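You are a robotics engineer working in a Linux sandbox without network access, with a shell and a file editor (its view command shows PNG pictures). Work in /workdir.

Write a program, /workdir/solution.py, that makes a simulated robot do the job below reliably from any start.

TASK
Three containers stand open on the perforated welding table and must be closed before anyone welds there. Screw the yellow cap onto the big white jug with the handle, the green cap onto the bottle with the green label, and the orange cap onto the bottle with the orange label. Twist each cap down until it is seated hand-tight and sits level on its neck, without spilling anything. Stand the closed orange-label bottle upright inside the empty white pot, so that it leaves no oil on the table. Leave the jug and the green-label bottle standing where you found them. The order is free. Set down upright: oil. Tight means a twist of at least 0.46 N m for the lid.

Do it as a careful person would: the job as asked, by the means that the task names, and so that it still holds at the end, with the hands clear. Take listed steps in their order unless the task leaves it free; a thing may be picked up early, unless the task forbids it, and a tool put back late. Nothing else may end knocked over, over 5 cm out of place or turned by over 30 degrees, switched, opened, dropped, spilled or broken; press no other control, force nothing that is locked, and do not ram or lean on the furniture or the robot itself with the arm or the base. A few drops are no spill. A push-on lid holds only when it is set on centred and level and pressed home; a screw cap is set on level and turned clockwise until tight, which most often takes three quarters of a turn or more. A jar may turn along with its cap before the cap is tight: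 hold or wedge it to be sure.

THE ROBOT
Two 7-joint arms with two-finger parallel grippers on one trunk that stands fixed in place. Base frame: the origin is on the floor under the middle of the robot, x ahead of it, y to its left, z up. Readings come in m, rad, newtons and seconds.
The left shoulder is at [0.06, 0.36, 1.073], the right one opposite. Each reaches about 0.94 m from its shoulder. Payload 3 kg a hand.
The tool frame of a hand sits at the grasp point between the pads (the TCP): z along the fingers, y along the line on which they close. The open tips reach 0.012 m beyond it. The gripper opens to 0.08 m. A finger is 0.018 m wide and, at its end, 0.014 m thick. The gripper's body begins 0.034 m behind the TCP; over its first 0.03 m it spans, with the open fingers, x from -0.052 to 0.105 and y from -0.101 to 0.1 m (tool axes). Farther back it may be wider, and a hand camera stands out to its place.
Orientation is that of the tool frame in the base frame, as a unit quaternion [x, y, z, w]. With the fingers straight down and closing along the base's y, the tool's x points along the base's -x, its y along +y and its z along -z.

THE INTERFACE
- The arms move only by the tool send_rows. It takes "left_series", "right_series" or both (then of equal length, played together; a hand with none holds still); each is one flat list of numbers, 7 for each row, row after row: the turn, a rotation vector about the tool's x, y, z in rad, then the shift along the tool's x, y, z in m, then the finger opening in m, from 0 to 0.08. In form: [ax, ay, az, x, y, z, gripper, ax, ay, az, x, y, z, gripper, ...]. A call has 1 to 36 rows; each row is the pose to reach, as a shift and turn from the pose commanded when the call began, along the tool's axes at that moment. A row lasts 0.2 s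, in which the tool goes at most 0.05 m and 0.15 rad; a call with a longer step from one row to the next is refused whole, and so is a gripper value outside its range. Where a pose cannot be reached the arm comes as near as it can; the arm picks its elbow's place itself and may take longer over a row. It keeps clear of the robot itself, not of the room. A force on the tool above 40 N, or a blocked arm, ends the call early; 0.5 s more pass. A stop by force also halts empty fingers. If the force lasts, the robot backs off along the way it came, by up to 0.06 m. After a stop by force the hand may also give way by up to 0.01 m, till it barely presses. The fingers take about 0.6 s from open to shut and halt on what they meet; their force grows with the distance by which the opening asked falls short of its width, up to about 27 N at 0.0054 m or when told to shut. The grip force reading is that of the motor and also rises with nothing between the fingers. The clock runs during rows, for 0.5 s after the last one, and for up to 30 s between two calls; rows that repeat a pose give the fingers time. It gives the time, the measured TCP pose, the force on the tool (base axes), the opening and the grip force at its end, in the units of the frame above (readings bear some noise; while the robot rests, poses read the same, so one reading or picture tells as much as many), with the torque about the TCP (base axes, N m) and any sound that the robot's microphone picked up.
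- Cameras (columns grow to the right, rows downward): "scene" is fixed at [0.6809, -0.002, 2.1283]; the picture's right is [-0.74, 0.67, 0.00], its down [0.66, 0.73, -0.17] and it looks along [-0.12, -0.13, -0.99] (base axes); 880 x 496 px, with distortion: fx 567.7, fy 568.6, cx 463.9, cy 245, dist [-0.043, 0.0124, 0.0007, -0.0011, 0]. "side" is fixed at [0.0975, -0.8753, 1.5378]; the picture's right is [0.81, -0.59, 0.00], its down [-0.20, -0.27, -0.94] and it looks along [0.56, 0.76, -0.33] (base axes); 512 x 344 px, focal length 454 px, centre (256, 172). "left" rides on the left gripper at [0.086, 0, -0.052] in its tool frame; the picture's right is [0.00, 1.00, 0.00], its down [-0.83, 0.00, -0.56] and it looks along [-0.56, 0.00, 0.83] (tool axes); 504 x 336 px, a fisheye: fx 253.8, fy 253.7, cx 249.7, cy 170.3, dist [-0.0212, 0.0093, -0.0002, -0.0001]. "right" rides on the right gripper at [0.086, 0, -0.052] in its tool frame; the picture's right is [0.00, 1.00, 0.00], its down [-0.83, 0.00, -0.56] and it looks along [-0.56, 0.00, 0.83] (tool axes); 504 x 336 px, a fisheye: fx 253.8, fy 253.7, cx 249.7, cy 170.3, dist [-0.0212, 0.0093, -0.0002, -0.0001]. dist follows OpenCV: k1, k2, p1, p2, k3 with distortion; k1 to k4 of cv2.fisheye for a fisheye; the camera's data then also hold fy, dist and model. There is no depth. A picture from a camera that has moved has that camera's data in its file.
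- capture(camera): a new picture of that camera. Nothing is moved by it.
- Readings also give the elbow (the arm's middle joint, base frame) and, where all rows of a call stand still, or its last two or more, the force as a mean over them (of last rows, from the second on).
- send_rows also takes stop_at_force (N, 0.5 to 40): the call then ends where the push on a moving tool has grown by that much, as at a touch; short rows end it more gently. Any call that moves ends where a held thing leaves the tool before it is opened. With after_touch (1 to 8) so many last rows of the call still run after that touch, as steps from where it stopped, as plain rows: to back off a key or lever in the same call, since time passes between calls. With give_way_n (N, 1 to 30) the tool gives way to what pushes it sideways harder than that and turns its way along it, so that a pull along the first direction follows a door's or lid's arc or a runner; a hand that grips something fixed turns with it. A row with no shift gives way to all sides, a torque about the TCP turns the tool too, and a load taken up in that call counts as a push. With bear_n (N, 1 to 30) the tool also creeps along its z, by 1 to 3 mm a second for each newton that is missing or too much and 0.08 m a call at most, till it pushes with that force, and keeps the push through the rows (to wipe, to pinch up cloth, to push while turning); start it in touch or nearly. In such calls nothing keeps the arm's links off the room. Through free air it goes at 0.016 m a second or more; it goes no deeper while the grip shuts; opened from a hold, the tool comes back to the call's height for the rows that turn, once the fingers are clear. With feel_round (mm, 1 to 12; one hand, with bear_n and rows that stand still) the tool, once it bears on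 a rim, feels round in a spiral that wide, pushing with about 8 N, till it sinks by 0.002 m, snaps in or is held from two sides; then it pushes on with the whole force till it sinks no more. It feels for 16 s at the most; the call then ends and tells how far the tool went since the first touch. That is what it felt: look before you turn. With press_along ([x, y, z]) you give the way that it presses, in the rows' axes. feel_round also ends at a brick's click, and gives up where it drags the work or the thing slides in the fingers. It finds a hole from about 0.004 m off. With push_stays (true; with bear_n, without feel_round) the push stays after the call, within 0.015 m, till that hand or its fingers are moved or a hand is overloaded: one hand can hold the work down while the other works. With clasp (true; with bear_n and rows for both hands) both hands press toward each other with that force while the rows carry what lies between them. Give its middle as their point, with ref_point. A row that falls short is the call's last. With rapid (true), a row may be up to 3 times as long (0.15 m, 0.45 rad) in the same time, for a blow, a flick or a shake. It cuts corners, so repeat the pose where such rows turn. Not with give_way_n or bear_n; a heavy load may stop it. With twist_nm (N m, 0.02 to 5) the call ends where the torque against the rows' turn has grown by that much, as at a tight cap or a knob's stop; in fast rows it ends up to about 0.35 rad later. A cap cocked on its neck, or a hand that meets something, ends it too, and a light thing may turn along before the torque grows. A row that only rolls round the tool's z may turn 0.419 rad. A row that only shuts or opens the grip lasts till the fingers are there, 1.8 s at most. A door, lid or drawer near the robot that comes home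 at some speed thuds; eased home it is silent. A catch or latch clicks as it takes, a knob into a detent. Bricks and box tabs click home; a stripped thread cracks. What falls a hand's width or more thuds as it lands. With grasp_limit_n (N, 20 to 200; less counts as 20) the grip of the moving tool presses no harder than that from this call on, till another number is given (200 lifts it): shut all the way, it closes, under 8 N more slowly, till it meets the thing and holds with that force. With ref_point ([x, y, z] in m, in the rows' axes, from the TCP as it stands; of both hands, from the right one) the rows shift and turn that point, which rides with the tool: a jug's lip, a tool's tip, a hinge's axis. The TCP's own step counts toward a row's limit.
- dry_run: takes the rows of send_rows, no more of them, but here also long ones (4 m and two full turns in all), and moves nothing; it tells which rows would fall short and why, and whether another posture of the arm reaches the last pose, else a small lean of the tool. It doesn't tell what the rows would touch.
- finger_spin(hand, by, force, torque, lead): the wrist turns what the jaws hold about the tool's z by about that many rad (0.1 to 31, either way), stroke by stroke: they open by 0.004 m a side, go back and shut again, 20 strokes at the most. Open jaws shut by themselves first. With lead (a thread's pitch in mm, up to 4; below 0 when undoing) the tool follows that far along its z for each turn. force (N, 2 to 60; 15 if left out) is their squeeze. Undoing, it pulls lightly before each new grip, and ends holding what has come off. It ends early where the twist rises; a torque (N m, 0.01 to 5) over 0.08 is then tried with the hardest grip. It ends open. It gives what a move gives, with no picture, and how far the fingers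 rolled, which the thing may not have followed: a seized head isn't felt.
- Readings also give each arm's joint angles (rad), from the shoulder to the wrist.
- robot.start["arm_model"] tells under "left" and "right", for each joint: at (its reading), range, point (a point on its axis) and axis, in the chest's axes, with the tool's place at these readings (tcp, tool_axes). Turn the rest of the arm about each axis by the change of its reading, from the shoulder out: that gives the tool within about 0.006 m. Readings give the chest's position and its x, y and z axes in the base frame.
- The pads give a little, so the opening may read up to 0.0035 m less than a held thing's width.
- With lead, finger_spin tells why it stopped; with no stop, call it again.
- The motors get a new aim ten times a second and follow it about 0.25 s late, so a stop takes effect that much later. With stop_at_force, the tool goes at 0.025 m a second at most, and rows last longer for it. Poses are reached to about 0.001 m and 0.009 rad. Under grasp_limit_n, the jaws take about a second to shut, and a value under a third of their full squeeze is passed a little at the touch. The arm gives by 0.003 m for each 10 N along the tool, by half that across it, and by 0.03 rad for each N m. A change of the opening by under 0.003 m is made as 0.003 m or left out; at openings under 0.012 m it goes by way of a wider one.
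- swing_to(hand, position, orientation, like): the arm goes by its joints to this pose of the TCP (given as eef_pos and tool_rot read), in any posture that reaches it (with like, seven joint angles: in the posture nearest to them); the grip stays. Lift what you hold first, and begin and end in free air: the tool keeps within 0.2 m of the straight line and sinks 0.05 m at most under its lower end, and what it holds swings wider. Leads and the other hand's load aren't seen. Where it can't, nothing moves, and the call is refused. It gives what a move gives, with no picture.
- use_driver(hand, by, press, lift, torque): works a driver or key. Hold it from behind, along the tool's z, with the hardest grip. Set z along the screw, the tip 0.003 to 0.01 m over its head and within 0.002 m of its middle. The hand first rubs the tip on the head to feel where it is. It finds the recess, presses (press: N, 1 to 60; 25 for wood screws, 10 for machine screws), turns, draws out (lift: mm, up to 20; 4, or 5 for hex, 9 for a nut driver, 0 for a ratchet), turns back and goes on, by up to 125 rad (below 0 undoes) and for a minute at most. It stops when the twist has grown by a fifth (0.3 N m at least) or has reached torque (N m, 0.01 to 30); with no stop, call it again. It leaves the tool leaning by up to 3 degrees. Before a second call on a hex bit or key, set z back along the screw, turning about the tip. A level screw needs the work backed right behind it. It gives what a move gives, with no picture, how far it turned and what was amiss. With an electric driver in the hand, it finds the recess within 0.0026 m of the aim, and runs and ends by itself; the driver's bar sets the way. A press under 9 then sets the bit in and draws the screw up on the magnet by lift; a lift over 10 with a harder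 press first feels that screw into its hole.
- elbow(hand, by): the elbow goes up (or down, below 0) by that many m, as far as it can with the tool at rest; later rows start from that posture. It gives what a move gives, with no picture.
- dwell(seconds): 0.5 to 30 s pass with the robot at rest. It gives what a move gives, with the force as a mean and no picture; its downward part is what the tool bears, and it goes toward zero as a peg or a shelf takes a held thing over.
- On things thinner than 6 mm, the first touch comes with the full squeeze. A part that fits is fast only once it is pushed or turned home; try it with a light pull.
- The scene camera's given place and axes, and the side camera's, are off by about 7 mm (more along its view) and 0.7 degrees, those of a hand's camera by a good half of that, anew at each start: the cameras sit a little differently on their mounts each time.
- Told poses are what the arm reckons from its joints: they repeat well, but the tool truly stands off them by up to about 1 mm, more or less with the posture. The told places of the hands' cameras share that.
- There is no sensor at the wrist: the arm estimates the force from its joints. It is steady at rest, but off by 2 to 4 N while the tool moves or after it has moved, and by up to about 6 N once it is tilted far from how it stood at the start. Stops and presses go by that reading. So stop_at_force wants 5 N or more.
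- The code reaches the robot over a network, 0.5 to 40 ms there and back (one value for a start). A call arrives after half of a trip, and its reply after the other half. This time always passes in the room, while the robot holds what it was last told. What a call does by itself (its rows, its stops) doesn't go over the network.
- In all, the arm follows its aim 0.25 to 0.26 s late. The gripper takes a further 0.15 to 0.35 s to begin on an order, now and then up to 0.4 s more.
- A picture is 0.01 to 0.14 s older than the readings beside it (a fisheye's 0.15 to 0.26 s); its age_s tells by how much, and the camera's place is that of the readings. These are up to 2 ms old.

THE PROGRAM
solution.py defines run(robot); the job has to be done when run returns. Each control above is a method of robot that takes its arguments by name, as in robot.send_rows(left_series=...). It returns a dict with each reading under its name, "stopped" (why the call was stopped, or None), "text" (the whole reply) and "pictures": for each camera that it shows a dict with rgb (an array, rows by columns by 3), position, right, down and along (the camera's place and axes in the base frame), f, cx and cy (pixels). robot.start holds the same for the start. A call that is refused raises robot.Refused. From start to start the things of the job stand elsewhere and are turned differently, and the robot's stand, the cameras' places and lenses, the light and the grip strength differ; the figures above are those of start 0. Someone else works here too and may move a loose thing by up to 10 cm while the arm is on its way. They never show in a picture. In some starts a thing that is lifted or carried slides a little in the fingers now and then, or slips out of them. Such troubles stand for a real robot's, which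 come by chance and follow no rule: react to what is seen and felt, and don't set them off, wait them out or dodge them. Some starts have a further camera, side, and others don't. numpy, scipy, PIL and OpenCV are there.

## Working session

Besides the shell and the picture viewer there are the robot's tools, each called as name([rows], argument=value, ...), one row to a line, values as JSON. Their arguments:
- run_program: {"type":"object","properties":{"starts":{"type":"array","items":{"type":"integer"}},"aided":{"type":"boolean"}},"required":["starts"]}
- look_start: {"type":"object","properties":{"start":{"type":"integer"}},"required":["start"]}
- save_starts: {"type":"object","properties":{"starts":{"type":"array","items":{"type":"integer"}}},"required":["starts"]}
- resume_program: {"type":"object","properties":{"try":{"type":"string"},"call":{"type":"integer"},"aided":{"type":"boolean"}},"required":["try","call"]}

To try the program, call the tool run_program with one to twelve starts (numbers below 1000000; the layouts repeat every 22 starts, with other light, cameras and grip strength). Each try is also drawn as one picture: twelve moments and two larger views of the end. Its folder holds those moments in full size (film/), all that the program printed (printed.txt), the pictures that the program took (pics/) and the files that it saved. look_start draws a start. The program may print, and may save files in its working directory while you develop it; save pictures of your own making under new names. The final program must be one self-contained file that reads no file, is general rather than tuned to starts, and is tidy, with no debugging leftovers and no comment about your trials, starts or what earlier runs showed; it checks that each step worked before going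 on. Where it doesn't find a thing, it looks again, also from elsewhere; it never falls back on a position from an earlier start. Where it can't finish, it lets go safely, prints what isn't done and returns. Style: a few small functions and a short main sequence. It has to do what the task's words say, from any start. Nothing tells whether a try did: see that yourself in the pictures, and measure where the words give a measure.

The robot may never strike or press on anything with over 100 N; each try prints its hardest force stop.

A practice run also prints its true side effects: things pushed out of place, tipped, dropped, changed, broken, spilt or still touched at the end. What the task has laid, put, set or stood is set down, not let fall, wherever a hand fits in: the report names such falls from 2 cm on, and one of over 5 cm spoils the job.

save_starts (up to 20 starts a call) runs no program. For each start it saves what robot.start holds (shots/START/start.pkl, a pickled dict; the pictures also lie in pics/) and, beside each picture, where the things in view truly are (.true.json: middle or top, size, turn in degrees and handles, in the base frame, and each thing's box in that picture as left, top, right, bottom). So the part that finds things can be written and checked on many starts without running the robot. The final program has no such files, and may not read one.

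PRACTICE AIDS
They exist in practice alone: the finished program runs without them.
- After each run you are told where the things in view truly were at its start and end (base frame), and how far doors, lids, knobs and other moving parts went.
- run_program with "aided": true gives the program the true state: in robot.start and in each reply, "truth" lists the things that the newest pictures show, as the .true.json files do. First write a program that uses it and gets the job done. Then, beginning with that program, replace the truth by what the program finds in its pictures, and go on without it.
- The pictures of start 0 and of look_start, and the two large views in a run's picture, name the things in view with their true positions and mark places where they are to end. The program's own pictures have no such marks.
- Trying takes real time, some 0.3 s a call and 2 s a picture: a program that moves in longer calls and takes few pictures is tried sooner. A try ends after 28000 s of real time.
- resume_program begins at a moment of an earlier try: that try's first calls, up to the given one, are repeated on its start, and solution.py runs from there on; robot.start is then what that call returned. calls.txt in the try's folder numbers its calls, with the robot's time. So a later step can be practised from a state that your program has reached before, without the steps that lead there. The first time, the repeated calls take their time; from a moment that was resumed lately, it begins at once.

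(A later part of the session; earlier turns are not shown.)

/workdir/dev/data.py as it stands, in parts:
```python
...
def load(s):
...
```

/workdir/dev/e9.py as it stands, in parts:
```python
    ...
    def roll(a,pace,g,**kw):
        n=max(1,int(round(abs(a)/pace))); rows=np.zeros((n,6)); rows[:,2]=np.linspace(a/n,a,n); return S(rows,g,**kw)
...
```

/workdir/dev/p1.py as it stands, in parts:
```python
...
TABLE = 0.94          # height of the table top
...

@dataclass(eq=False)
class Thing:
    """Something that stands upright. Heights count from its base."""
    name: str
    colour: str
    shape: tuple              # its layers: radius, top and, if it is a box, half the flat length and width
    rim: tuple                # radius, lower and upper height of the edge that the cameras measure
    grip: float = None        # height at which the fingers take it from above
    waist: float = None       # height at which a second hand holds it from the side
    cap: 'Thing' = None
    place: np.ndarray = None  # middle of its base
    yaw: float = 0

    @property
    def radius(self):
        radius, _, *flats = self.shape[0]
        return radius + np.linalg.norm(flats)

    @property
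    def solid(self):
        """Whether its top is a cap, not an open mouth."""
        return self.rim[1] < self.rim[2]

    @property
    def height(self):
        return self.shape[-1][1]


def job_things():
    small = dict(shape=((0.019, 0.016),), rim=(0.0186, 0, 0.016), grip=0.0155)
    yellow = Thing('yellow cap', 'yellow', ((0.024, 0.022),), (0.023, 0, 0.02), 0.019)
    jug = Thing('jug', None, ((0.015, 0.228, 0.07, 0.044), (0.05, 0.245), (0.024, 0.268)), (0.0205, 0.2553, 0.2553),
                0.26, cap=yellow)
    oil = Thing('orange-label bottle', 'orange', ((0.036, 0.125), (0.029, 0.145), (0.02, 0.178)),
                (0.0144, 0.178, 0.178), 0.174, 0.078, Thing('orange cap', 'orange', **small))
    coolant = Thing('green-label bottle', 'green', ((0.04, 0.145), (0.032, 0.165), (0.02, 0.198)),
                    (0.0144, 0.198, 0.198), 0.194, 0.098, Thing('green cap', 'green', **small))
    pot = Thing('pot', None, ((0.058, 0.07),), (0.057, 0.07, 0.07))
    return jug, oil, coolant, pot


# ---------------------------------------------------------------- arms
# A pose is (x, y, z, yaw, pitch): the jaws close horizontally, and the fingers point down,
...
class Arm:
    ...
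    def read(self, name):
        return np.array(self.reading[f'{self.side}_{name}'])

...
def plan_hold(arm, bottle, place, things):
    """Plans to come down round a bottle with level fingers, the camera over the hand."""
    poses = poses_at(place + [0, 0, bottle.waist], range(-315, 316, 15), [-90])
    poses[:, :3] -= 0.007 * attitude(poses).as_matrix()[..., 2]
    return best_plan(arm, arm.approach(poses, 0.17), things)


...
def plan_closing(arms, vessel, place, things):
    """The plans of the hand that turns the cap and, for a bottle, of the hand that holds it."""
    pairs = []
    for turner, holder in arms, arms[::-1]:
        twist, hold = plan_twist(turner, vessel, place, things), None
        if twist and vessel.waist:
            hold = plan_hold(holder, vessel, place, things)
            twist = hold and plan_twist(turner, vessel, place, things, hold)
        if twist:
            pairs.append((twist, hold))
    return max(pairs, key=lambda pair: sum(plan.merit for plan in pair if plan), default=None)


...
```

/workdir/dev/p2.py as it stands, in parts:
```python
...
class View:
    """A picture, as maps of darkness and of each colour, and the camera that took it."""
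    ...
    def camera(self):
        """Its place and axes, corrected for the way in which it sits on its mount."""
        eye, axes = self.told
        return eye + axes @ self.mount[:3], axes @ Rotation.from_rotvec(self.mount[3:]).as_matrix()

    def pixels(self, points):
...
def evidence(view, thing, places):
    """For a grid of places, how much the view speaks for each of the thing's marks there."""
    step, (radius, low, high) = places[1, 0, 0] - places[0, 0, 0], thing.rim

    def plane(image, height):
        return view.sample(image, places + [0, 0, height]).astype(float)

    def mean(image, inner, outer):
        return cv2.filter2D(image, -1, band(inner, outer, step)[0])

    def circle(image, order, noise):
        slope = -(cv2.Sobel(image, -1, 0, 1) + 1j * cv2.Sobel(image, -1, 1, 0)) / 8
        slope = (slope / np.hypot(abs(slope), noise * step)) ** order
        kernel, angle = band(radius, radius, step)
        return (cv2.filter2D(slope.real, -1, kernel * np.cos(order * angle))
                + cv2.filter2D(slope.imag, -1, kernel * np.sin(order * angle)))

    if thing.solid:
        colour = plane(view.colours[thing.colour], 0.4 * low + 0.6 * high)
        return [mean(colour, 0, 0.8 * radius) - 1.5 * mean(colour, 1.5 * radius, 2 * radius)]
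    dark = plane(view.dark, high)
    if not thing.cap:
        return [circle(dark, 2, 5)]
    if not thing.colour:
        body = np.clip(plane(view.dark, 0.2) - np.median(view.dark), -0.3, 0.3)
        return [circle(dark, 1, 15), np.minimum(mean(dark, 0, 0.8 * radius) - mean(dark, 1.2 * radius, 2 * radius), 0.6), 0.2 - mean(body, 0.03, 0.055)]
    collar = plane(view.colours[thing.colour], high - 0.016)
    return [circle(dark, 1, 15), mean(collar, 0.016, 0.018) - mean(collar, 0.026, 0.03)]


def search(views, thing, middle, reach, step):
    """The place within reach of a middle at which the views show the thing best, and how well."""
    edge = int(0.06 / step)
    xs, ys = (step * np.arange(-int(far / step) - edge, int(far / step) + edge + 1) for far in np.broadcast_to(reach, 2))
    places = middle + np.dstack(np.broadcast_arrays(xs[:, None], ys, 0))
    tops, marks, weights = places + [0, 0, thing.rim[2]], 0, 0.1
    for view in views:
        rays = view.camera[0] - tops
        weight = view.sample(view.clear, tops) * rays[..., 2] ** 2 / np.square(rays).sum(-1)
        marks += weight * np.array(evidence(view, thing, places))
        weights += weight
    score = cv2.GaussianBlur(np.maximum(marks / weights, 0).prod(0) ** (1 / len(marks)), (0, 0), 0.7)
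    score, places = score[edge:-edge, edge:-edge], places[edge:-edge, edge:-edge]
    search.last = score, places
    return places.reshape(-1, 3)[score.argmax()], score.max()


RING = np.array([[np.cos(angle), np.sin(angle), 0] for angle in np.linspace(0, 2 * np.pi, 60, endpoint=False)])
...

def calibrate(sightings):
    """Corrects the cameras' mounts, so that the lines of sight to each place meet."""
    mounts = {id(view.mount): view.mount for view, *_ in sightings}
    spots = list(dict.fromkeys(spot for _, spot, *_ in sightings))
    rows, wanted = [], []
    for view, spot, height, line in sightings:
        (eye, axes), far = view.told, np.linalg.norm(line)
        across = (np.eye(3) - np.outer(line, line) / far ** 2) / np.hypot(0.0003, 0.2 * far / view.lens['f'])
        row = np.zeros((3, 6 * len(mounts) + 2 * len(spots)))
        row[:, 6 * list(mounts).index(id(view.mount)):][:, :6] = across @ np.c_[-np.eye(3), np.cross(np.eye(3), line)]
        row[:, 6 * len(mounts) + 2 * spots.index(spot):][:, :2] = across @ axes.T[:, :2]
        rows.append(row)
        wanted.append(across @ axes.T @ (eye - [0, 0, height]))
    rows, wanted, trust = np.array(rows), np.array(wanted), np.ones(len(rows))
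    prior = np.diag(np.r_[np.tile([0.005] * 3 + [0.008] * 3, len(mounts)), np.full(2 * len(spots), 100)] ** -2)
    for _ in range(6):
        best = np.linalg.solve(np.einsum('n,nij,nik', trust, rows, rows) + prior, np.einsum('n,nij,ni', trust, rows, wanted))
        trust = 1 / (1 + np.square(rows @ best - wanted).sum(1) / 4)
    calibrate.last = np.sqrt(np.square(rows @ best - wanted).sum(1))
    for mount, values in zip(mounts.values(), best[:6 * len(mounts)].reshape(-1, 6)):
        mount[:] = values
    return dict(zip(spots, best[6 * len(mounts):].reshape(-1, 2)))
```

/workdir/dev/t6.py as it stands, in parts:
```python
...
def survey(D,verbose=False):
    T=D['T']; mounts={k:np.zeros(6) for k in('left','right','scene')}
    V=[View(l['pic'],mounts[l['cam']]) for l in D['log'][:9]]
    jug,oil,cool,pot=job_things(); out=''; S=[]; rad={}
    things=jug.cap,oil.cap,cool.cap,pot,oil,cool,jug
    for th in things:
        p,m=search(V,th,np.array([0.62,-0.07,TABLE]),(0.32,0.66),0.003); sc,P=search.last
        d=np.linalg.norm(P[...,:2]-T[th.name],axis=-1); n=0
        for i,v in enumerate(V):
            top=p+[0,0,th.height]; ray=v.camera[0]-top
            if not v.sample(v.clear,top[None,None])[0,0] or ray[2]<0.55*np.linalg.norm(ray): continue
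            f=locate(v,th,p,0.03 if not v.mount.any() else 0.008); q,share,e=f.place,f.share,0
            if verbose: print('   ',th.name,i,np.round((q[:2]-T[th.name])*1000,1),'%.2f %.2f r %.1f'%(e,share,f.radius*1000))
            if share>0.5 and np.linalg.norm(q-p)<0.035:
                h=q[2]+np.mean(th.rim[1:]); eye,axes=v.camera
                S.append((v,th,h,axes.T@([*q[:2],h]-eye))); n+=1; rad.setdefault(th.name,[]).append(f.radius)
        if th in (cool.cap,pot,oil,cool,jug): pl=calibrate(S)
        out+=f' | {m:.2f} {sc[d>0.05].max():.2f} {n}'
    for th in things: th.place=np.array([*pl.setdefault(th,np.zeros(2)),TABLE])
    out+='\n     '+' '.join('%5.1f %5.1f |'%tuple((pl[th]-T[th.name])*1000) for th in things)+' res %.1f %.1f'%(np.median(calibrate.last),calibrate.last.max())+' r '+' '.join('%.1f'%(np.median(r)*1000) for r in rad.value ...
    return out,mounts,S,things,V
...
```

View /workdir/dev/m1.png

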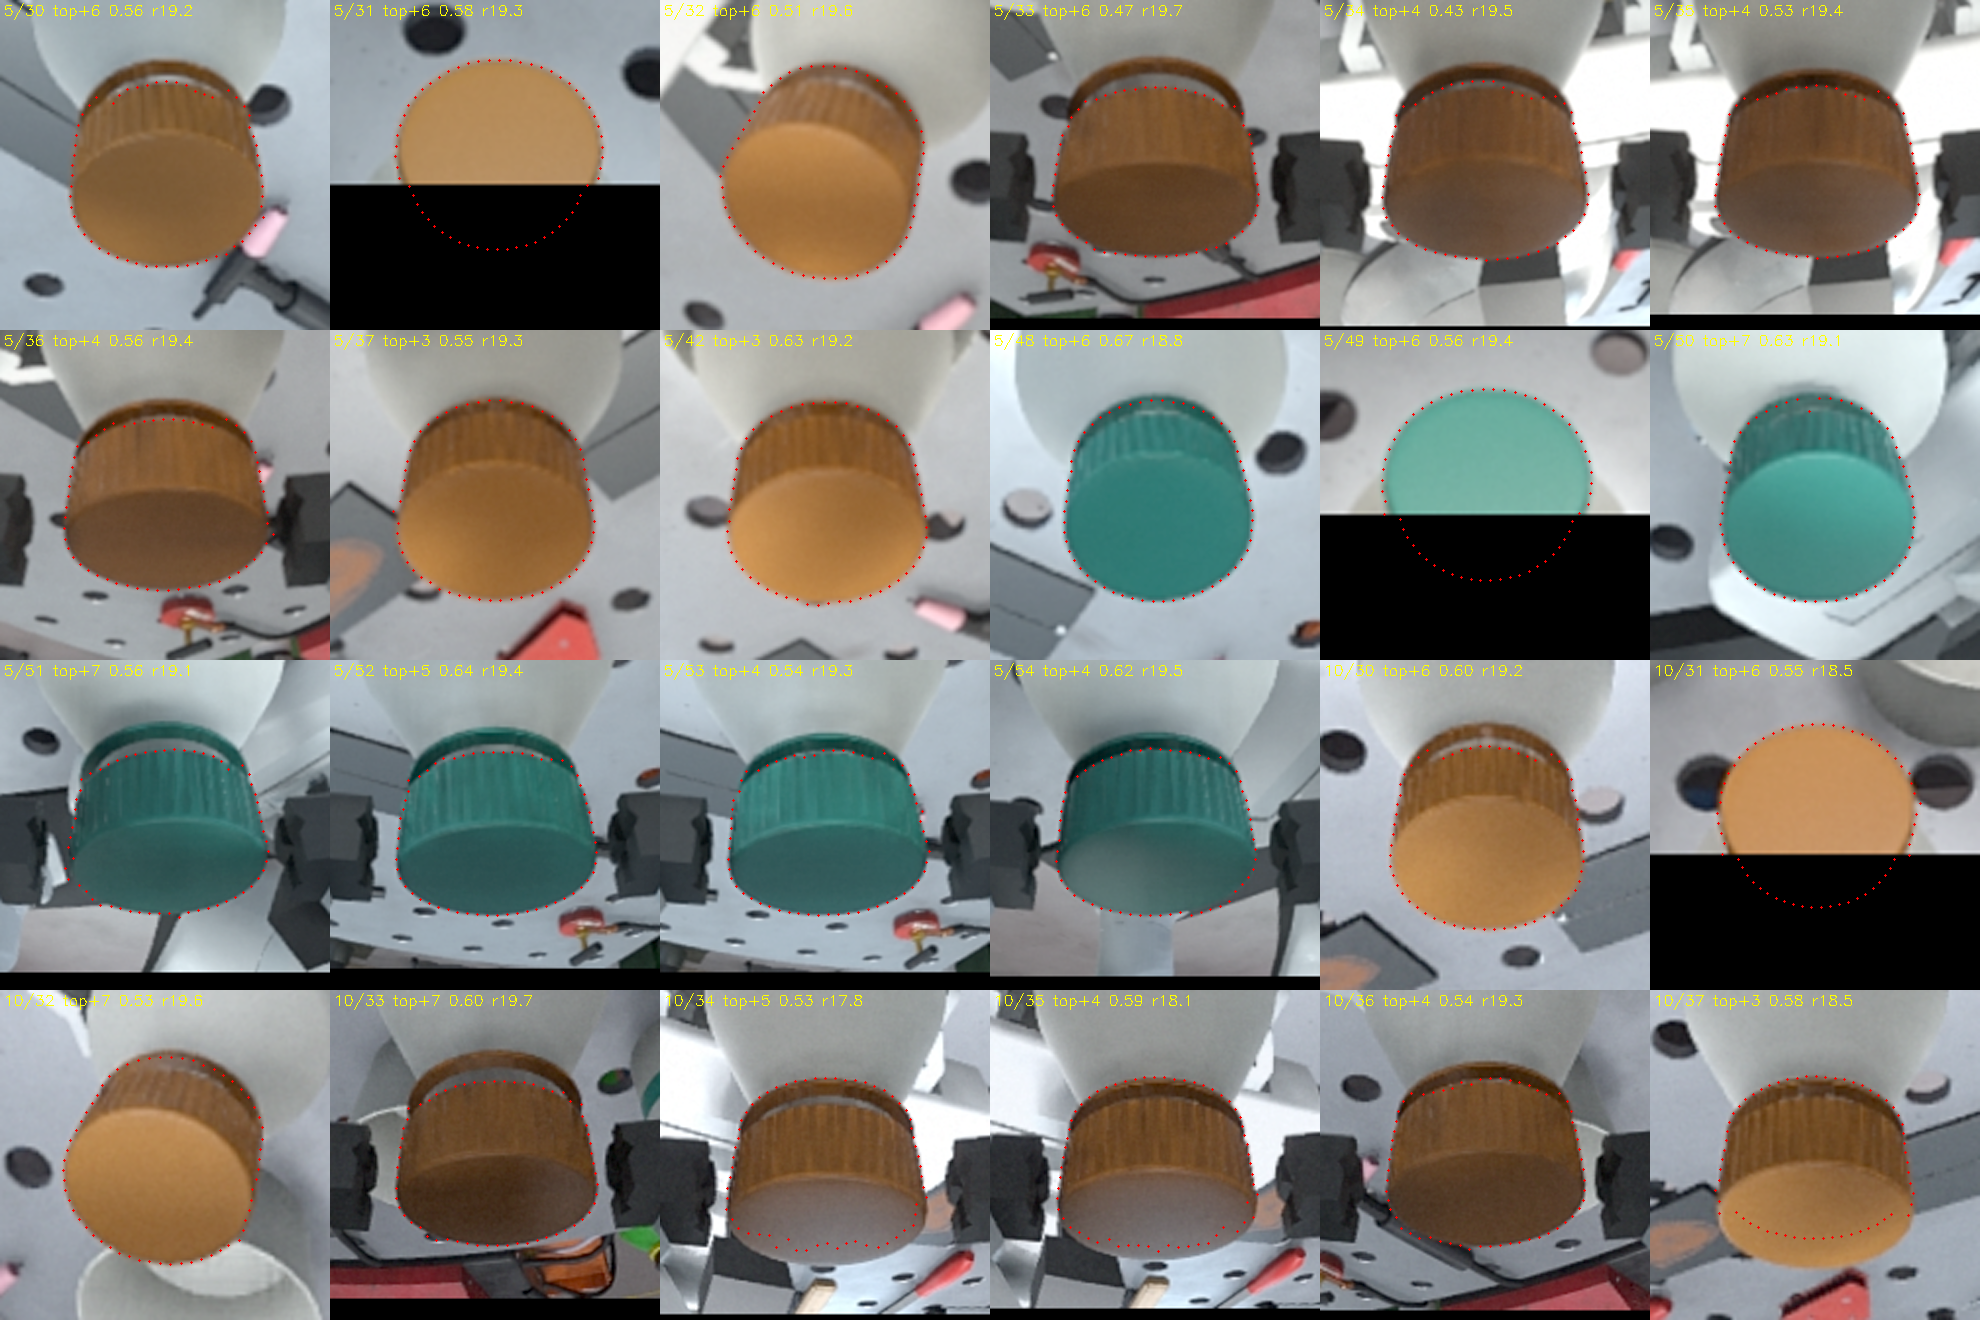

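```bash
cd /workdir/dev && python3 - <<'E'
s=open('p1.py').read()
a=s.index('@dataclass(eq=False)\nclass Thing'); b=s.index('# ---------------------------------------------------------------- arms')
s=s[:a]+'''@dataclass(eq=False)
class Thing:
    """Something that stands upright. Heights count from its base."""
    name: str
    colour: str
    height: float
    shape: list               # its layers: radius, top and, if it is a box, half the flat length and width
    rings: list               # radius and height of the circles that the cameras measure
    grip: float = None        # height at which the fingers take it from above
    cap: 'Thing' = None
    collar: list = ()         # the ring in the cap's colour under a bottle's neck
    capped: bool = False
    tight: bool = False
    place: np.ndarray = None  # middle of its base
    yaw: float = 0
    found_at: np.ndarray = None

    @property
    def radius(self):
        radius, _, *flats = self.shape[0]
        return radius + np.linalg.norm(flats)

    @property
    def seat(self):
        """Height of the base of its cap, once that is on."""
        return self.height - self.cap.height + (0.0034 if self.tight else 0.0064)

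    @property
    def top(self):
        """The rings of its mouth, or of the cap on it."""
        return np.array([*self.collar, *np.add(self.cap.rings, [0, self.seat])] if self.capped else self.rings)

    @property
    def width(self):
        """Its width where the fingers take it."""
        return 2 * self.top[:, 0].max()


def bottle(colour, radius, height):
    cap = Thing(f'{colour} cap', colour, 0.016, [(0.019, 0.016)],
                [(0.01885, 0.0006), (0.01895, 0.0144), (0.0181, 0.0162)], 0.0155)
    return Thing(f'{colour}-label bottle', colour, height,
                 [(radius, height - 0.053), (radius - 0.007, height - 0.033), (0.02, height + 0.006)],
                 [(0.0146, height)], height - 0.004, cap, [(0.018, height - 0.0185)])


def job_things():
    cap = Thing('yellow cap', 'yellow', 0.022, [(0.024, 0.022)],
                [(0.0237, 0.0003), (0.02345, 0.0187), (0.0228, 0.0211)], 0.019)
    jug = Thing('jug', 'yellow', 0.268, [(0.015, 0.228, 0.07, 0.044), (0.05, 0.245), (0.024, 0.274)],
                [(0.0208, 0.2553)], 0.267, cap)
    pot = Thing('pot', None, 0.07, [(0.058, 0.07)], [(0.057, 0.07)])
    return jug, bottle('orange', 0.036, 0.178), bottle('green', 0.04, 0.198), pot


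'''+s[b:]
s=s.replace("place + [0, 0, bottle.waist]","place + [0, 0, bottle.height - 0.1]").replace("if twist and vessel.waist:","if twist and vessel.collar:")
open('p1.py','w').write(s)

s=open('p2.py').read()
s=s.replace("    step, (radius, low, high) = places[1, 0, 0] - places[0, 0, 0], thing.rim\n","    step, (radius, high) = places[1, 0, 0] - places[0, 0, 0], thing.top[-3:].mean(0)\n")
s=s.replace('''    if thing.solid:
        colour = plane(view.colours[thing.colour], 0.4 * low + 0.6 * high)''','''    if len(thing.top) > 1:
        colour = plane(view.colours[thing.colour], high)''')
s=s.replace("    if not thing.colour:\n","    if not thing.collar:\n").replace("places + [0, 0, thing.rim[2]], 0, 0.1","places + [0, 0, thing.height], 0, 0.1")
a=s.index('@dataclass\nclass Fit'); b=s.index('def calibrate(')
s=s[:a]+'''@dataclass
class Fit:
    """An outline laid over a picture, and the share of it that lies on edges."""
    place: np.ndarray
    tilt: float
    swell: float
    share: float


def edges(view, thing, line, normals, reach):
    """How many pixels outside each point of a line the thing's edge is seen, and how clearly."""
    offsets = np.arange(-reach - 1.5, reach + 1.5, 0.125, np.float32)

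    def profiles(image, aside=0):
        return cv2.remap(image, line[:, None] + normals[:, None] * (offsets[:, None] + aside), None, cv2.INTER_LINEAR)

    rise = np.gradient(cv2.GaussianBlur(profiles(view.rgb), (0, 0), 4, sigmaY=0.5), axis=1)
    edge = np.linalg.norm(rise, axis=2)
    if len(thing.top) > 1:
        colour = view.colours[thing.colour]
        edge *= np.clip(2 * (profiles(colour, -2) - profiles(colour, 2)), FLOOR, 1)
    elif thing.cap:
        edge *= rise.sum(2) > 0
    found = offsets[edge.argmax(1)]
    return found, np.clip(edge.max(1) / (np.median(edge.max(1)) + 0.1), 0, 1) * (abs(found) < offsets[-2])

FLOOR=0.1
def trace(view, thing, place, hinge=None):
    """Fits the outline of a thing that stands, or of one that can sink and tilt between jaws along a hinge."""
    middle = np.array([0, 0, thing.top[:, 1].mean()])
    rings = np.concatenate([np.c_[radius * RING + [0, 0, height] - middle, RING] for radius, height in thing.top])
    pixel = np.linalg.norm(view.camera[0] - place - middle) / view.lens['f']
    values, steps, reaches = np.r_[place, 0, 0], np.diag([1.0, 1, 1, 50, 1]), [0.003, 0.0015, 0.0007]
    if hinge is None:
        steps, hinge = steps[[0, 1, 4]], np.zeros(3)
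    else:
        steps, reaches = np.array([[*hinge, 0, 0], *steps[2:]]), [0.008, *reaches]

    def project(spots, values):
        turn = Rotation.from_rotvec(values[3] * hinge)
        return view.pixels(values[:3] + middle + turn.apply(spots[:, :3] + values[4] * spots[:, 3:]))

    for reach in np.divide(reaches, pixel):
        corners = project(rings, values)
        hull = cv2.convexHull(corners, returnPoints=False).ravel()
        hull = np.r_[hull, hull[0]]
        run = np.r_[0, np.linalg.norm(np.diff(corners[hull], axis=0), axis=1).cumsum()]
        spots = interp1d(run, rings[hull], axis=0)(np.linspace(0, run[-1], 80, endpoint=False))
        line = project(spots, values)
        normals = (np.roll(line, -1, 0) - np.roll(line, 1, 0))[:, ::-1] * np.float32([1, -1])
        normals /= np.linalg.norm(normals, axis=1, keepdims=True)
        found, clarity = edges(view, thing, line, normals, reach)
        rates = np.stack([((project(spots, values + pixel * step) - line) * normals).sum(1) for step in steps], 1)
        moves = least_squares(lambda moves: np.r_[clarity * (rates @ moves - found), 0.01 * moves],
                              np.zeros(len(steps)), loss='cauchy', f_scale=max(0.5, 0.1 * reach)).x
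        values = values + pixel * moves @ steps
    trace.last = line + normals * found[:, None]
    share = np.mean(clarity * (abs(rates @ moves - found) < 0.7)) * (abs(values[4]) < 0.0012 + pixel)
    return Fit(values[:3], *values[3:], share)


def locate(view, thing, near, reach):
    """Where a view shows a thing that stands within reach of a place."""
    place, _ = search([view], thing, near, reach, 0.002)
    away = (place - view.camera[0]) * [1, 1, 0] / (view.camera[0][2] - place[2] - thing.height)
    return max((trace(view, thing, start) for start in (place, place + 0.009 * away, near)), key=lambda fit: fit.share)


'''+s[b:]
open('p2.py','w').write(s)
s=open('t6.py').read()
s=s.replace("np.mean(th.rim[1:])","th.top[:,1].mean()").replace("f.radius","f.swell").replace("(0.62,-0.07","(0.6,-0.07").replace("[0.62,-0.07,TABLE]),(0.32,","[0.6,-0.07,TABLE]),(0.3,")
open('t6.py','w').write(s)
E
cat > t15.py <<'E'
import data,sys,pickle
import t6
from t6 import *
np.set_printoptions(precision=1,suppress=True,floatmode='fixed')
def lid(l,p):
    L=[t for t in l['truth'] if t['name']=='lid']
    t=min(L,key=lambda t:np.linalg.norm(np.array(t['centre'])-p),default={'centre':p,'tilt':-1}); return np.array(t['centre']),t['tilt']
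for s in map(int,sys.argv[1:]):
    D=data.load(s); T=D['T']; out,mounts,S,things,V=survey(D)
    L={l['tag']:l for l in D['log']}
    for ves in things[4:]:
        cap=ves.cap
        if 'hand over '+cap.name not in L: continue
        a,b,c=(L[k+cap.name] for k in('sight ','hand taken ','hand over ')); cam=a['cam']
        va,vb,vc=(View(l['pic'],mounts[cam]) for l in(a,b,c))
        Rb,Rc=(Rotation.from_quat(l['read'][cam+'_tool_rot']) for l in(b,c)); pb,pc=(np.array(l['read'][cam+'_eef_pos']) for l in(b,c))
        hinge=Rc.apply([0,1,0]); yaw=np.arctan2(-hinge[0],hinge[1]); B=Rotation.from_euler('z',-yaw)
        fa=locate(va,cap,cap.place,0.02); fb=trace(vb,cap,fa.place,Rb.apply([0,1,0]))
        g=pc+(Rc*Rb.inv()).apply(fa.place-pb)
        fc=trace(vc,cap,g,hinge); slide=(fc.place-g)-(fb.place-fa.place); tilt=fc.tilt-fb.tilt
        fn=locate(vc,ves,ves.place,0.02)
        mid=fc.place+[0,0,cap.height/2]; tc,tt=lid(c,mid)
        err=B.apply([*((fn.place-mid)[:2]-(T[ves.name]-tc[:2])),0])
        print(s,cap.name[0],'sh %.2f %.2f %.2f %.2f'%(fa.share,fb.share,fc.share,fn.share),'sw %4.1f %4.1f %4.1f %4.1f'%tuple(f.swell*1000 for f in(fa,fb,fc,fn)),'bias %4.1f %4.1f'%((fb.place-fa.place)[2]*1000,np.degrees(fb.tilt)),'slide %4.1f %4.1f %4.1f'%(*B.apply(slide)[1:]*1000,np.degrees(tilt)),'true %4.1f'%((tc[2]-g[2]-cap.height/2)*1000),tt,'ERR %4.1f %4.1f'%tuple(err[:2]*1000),flush=True)
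E
export OMP_NUM_THREADS=1; (python3 t15.py $(seq 44 54) > o1.txt &  python3 t15.py $(seq 55 65) > o2.txt; wait); cat o1.txt o2.txt | sort -k2,2 -s
```

```text
44 g sh 0.74 0.69 0.68 0.84 sw  0.1  0.1 -0.0  0.1 bias -0.2  0.2 slide  0.2  0.3  0.5 true  0.4 0 ERR -0.1  0.1
45 g sh 0.79 0.62 0.56 0.62 sw  0.1  0.2  0.2  0.1 bias -0.2  0.6 slide  0.2 -0.4  1.2 true  0.6 0 ERR -0.4  0.1
46 g sh 0.79 0.64 0.66 0.81 sw -0.0 -0.2 -0.2  0.2 bias -0.3 -0.1 slide  0.1  0.1  0.4 true  0.2 0 ERR  0.7 -0.2
47 g sh 0.76 0.43 0.67 0.89 sw  0.1 -0.3  0.0  0.1 bias -0.1 -0.6 slide  0.3  0.1  1.3 true -0.1 1 ERR  1.1 -0.2
48 g sh 0.74 0.59 0.69 0.78 sw  0.4  0.2  0.3  0.4 bias  0.7 -0.7 slide  0.0 -4.0  0.6 true -3.3 -1 ERR -0.7  2.7
49 g sh 0.73 0.62 0.69 0.80 sw  0.1  0.2  0.1  0.1 bias -0.2 -1.1 slide -0.2  0.6  1.1 true  0.1 0 ERR  0.4 -0.2
50 g sh 0.79 0.67 0.73 0.92 sw  0.3  0.2  0.2  0.3 bias  0.7 -0.7 slide  0.0  0.3  1.0 true  0.5 0 ERR -0.3 -0.1
51 g sh 0.69 0.47 0.74 0.84 sw -0.2 -0.3 -0.1 -0.1 bias  0.1  0.7 slide -0.0 -0.4 -1.2 true  0.1 0 ERR  0.5  0.0
52 g sh 0.69 0.61 0.71 0.91 sw  0.2  0.1 -0.0  0.0 bias  0.1 -0.4 slide  0.2 -0.0  0.5 true -0.1 0 ERR -0.1 -0.2
53 g sh 0.78 0.58 0.59 0.90 sw  0.3 -0.1  0.3  0.2 bias  0.5 -1.4 slide -0.4  0.0  1.4 true  0.1 1 ERR -0.4 -0.1
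55 g sh 0.71 0.61 0.69 0.89 sw  0.1 -0.0 -0.0  0.1 bias -0.4 -0.6 slide -0.3  0.1  0.8 true -0.3 0 ERR  0.3 -0.5
56 g sh 0.85 0.47 0.71 0.86 sw  0.0  0.0 -0.0 -0.0 bias -1.6  5.7 slide  0.2  0.9  0.5 true -0.3 4 ERR  1.1  0.4
57 g sh 0.70 0.69 0.69 0.91 sw  0.1 -0.1 -0.2  0.0 bias -0.2 -0.9 slide -0.2  0.6  1.3 true  0.4 0 ERR  0.5  0.1
58 g sh 0.74 0.64 0.61 0.93 sw -0.0 -0.2 -0.0 -0.1 bias -0.5 -0.9 slide -0.6 -0.3  0.6 true -0.5 0 ERR -0.9  0.1
59 g sh 0.84 0.56 0.59 0.84 sw  0.1  0.1  0.1  0.1 bias -0.4 -0.6 slide -0.1  0.7  0.0 true  0.1 0 ERR  0.5  0.1
60 g sh 0.89 0.66 0.66 0.84 sw  0.1  0.0  0.1  0.1 bias  0.0  0.1 slide  0.4 -0.1  0.3 true -0.5 0 ERR -0.4 -0.2
61 g sh 0.71 0.59 0.56 0.91 sw  0.0 -0.0 -0.1 -0.2 bias  0.1  0.0 slide -0.1  0.2  0.2 true -0.2 0 ERR -0.1 -0.1
62 g sh 0.70 0.69 0.59 0.87 sw  0.1 -0.1 -0.2  0.1 bias -0.3 -0.5 slide -0.4 -1.7 -0.2 true -1.8 1 ERR -0.1 -0.3
63 g sh 0.81 0.67 0.58 0.82 sw  0.1 -0.1  0.0  0.2 bias -0.1 -0.9 slide  0.0 -1.2  0.9 true -1.0 0 ERR  0.5 -0.7
64 g sh 0.76 0.66 0.71 0.87 sw -0.1 -0.1 -0.1 -0.0 bias -0.1 -0.4 slide -0.4 -0.2 -0.4 true  0.0 0 ERR -0.4  0.1
65 g sh 0.75 0.59 0.66 0.65 sw -0.2 -0.4 -0.5  0.1 bias -0.4  0.6 slide -0.1  0.1  0.9 true -0.3 0 ERR  0.0  0.4
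44 o sh 0.77 0.62 0.64 0.78 sw  0.1 -0.2 -0.0 -0.1 bias -0.3 -1.1 slide  0.1  0.1  0.1 true  0.3 0 ERR -0.1 -0.1
45 o sh 0.76 0.66 0.49 0.91 sw  0.1 -0.2 -0.1  0.1 bias  0.2 -0.9 slide -0.1  0.4  0.2 true  0.1 0 ERR  0.6  0.4
46 o sh 0.71 0.68 0.65 0.82 sw -0.0 -0.1 -0.1  0.1 bias  0.0  0.0 slide -0.4 -0.3  0.2 true -0.5 0 ERR  0.0 -0.6
47 o sh 0.73 0.69 0.71 0.86 sw  0.0 -0.2 -0.1  0.1 bias -0.2 -0.9 slide -0.2  0.1  0.9 true -0.1 0 ERR -0.4 -0.2
48 o sh 0.74 0.65 0.64 0.85 sw  0.1 -0.0 -0.1  0.4 bias  0.0 -1.0 slide  0.0 -0.1  0.9 true -0.5 0 ERR  0.1  0.3
49 o sh 0.78 0.61 0.66 0.91 sw  0.1  0.0  0.0  0.3 bias -0.2 -1.1 slide -0.1  0.1  0.1 true -0.5 0 ERR  0.1  0.4
50 o sh 0.73 0.55 0.61 0.79 sw  0.1  0.0 -0.0  0.3 bias  0.0 -1.6 slide  0.1 -0.1  1.5 true  0.3 0 ERR  0.6 -0.4
51 o sh 0.68 0.60 0.65 0.83 sw  0.0  0.1 -0.0  0.4 bias  0.6 -1.2 slide  0.2 -0.0  1.4 true  0.4 0 ERR  0.6  0.1
52 o sh 0.75 0.71 0.59 0.88 sw  0.1  0.1  0.1  0.2 bias  0.3  0.1 slide  0.1 -0.4 -0.8 true  0.6 0 ERR  0.4 -0.5
53 o sh 0.80 0.37 0.60 0.91 sw  0.3 -0.6  0.1  0.2 bias  0.7 -3.6 slide  0.5 -0.2  3.0 true  0.0 0 ERR -0.3  0.3
55 o sh 0.73 0.69 0.70 0.89 sw  0.1  0.1  0.0  0.1 bias -0.5  0.4 slide  0.6  0.5 -0.0 true -0.2 0 ERR  0.0  0.1
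56 o sh 0.81 0.69 0.68 0.91 sw  0.3  0.4  0.3  0.3 bias  0.6 -1.2 slide  0.3  0.5  0.8 true -0.2 0 ERR -0.0 -0.3
57 o sh 0.73 0.68 0.69 0.85 sw  0.1 -0.1 -0.0  0.1 bias  0.1 -0.2 slide -0.3 -2.7  0.4 true -2.5 0 ERR -0.2  0.1
58 o sh 0.71 0.51 0.68 0.75 sw  0.1 -0.1  0.0  0.2 bias -0.1 -1.4 slide -0.1 -0.1  1.3 true  0.5 0 ERR  0.0 -0.4
59 o sh 0.68 0.45 0.65 0.86 sw  0.1  0.0  0.2  0.1 bias  0.2 -1.6 slide -0.3 -0.1  0.6 true -0.2 0 ERR  0.2  0.1
60 o sh 0.92 0.66 0.71 0.87 sw  0.0  0.2  0.1  0.2 bias -0.2  0.2 slide  0.2 -0.1 -0.0 true -0.2 0 ERR -0.0  0.6
61 o sh 0.72 0.65 0.66 0.74 sw  0.1  0.1  0.0  0.5 bias -0.5  0.1 slide -0.0  0.2  0.2 true  0.3 0 ERR -0.1 -0.1
62 o sh 0.73 0.73 0.63 0.86 sw -0.1 -0.1 -0.1  0.1 bias -0.4 -0.1 slide  0.1  0.4  0.5 true -0.2 1 ERR -0.1 -0.5
63 o sh 0.73 0.63 0.65 0.83 sw  0.1 -0.0  0.0  0.1 bias -0.5 -1.7 slide -0.1 -3.1  1.4 true -3.8 1 ERR -0.4 -0.3
64 o sh 0.79 0.70 0.71 0.81 sw  0.0  0.0 -0.1 -0.0 bias -0.4 -0.6 slide  0.2 -1.4  0.7 true -1.6 1 ERR -0.3 -0.4
65 o sh 0.72 0.64 0.75 0.77 sw -0.3 -0.5 -0.4  0.1 bias -0.3  0.3 slide  0.1 -0.4  1.3 true  0.3 0 ERR  0.2  0.4
44 y sh 0.88 0.74 0.79 0.89 sw -0.1  0.1  0.1  0.1 bias  0.4  0.3 slide -0.1 -0.0 -0.2 true  0.3 0 ERR  0.4 -0.6
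46 y sh 0.87 0.79 0.80 0.95 sw -0.2 -0.2 -0.1  0.0 bias  0.4  1.1 slide  0.4 -0.2 -0.7 true -0.1 0 ERR  0.6  0.3
47 y sh 0.88 0.72 0.87 0.89 sw -0.1 -0.1 -0.0  0.1 bias  0.1  0.3 slide -0.7 -0.4 -0.8 true  0.0 0 ERR  0.3  0.4
48 y sh 0.89 0.76 0.83 0.81 sw  0.0  0.0 -0.1  0.1 bias  0.4  0.6 slide  0.1 -0.9 -0.4 true -0.7 0 ERR  0.8  0.7
49 y sh 0.84 0.71 0.84 0.92 sw  0.0  0.2  0.1  0.2 bias  0.8  0.9 slide  0.1 -0.4 -1.3 true -0.3 0 ERR  0.9 -0.0
50 y sh 0.90 0.67 0.85 0.74 sw  0.0  0.2  0.2  0.2 bias  0.6  0.1 slide  0.3 -0.4 -0.5 true -0.4 0 ERR -0.2 -0.8
51 y sh 0.87 0.75 0.83 0.77 sw  0.0  0.2  0.1  0.1 bias  0.5  0.6 slide -0.1 -0.3 -1.0 true -0.5 0 ERR  0.7 -0.6
52 y sh 0.89 0.71 0.80 0.78 sw  0.1  0.3  0.2  0.3 bias  0.3 -0.1 slide  0.4  0.0  0.4 true  0.4 0 ERR  0.0  0.2
53 y sh 0.86 0.74 0.86 0.88 sw -0.0  0.1  0.1  0.2 bias  0.6  0.8 slide -0.1 -0.4 -1.3 true  0.3 0 ERR  0.2 -0.6
54 y sh 0.83 0.61 0.82 0.80 sw  0.0  0.2  0.2  0.2 bias  1.0  0.8 slide -0.1 -5.3 -0.7 true -5.0 2 ERR -0.4  0.3
55 y sh 0.91 0.74 0.83 0.87 sw -0.1  0.0  0.0  0.1 bias  0.1  0.8 slide -0.0  0.1 -0.5 true -0.1 0 ERR  0.5  0.0
56 y sh 0.81 0.71 0.73 0.72 sw  0.3  0.4  0.5  0.3 bias  1.2  0.2 slide -0.1 -0.3 -0.1 true  0.4 0 ERR -0.1 -0.2
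58 y sh 0.91 0.71 0.87 0.83 sw -0.0 -0.1 -0.1  0.2 bias  1.0  1.0 slide  0.2 -0.3 -1.3 true  0.3 0 ERR  1.4 -0.2
59 y sh 0.83 0.68 0.75 0.90 sw -0.0  0.2  0.1  0.2 bias  0.7  1.1 slide  0.4 -0.1 -1.0 true -0.2 0 ERR  0.2 -0.3
60 y sh 0.79 0.66 0.79 0.84 sw  0.2  0.1  0.2  0.2 bias  0.4 -1.4 slide -0.2 -0.1  0.1 true  0.2 0 ERR  0.5 -0.2
61 y sh 0.90 0.77 0.86 0.92 sw -0.0  0.0  0.1  0.1 bias  0.4  0.8 slide  0.2 -1.0 -1.3 true -0.6 0 ERR  0.5 -0.5
62 y sh 0.85 0.71 0.78 0.92 sw -0.1  0.0  0.0 -0.0 bias -0.1  0.3 slide  0.2 -0.5 -0.4 true  0.1 0 ERR  0.1  0.1
63 y sh 0.87 0.73 0.78 0.88 sw -0.0 -0.0 -0.0  0.2 bias  0.6  0.8 slide -0.3 -0.5 -0.8 true  0.1 0 ERR  1.1  0.3
64 y sh 0.87 0.69 0.84 0.87 sw -0.1  0.0  0.0  0.1 bias  0.3  0.3 slide -0.3  0.1  0.4 true  0.6 0 ERR  0.4  0.0
65 y sh 0.85 0.72 0.86 0.89 sw -0.3 -0.5 -0.5 -0.2 bias  0.1  1.9 slide  0.2 -0.5 -0.7 true -0.4 0 ERR  0.1 -0.4
```

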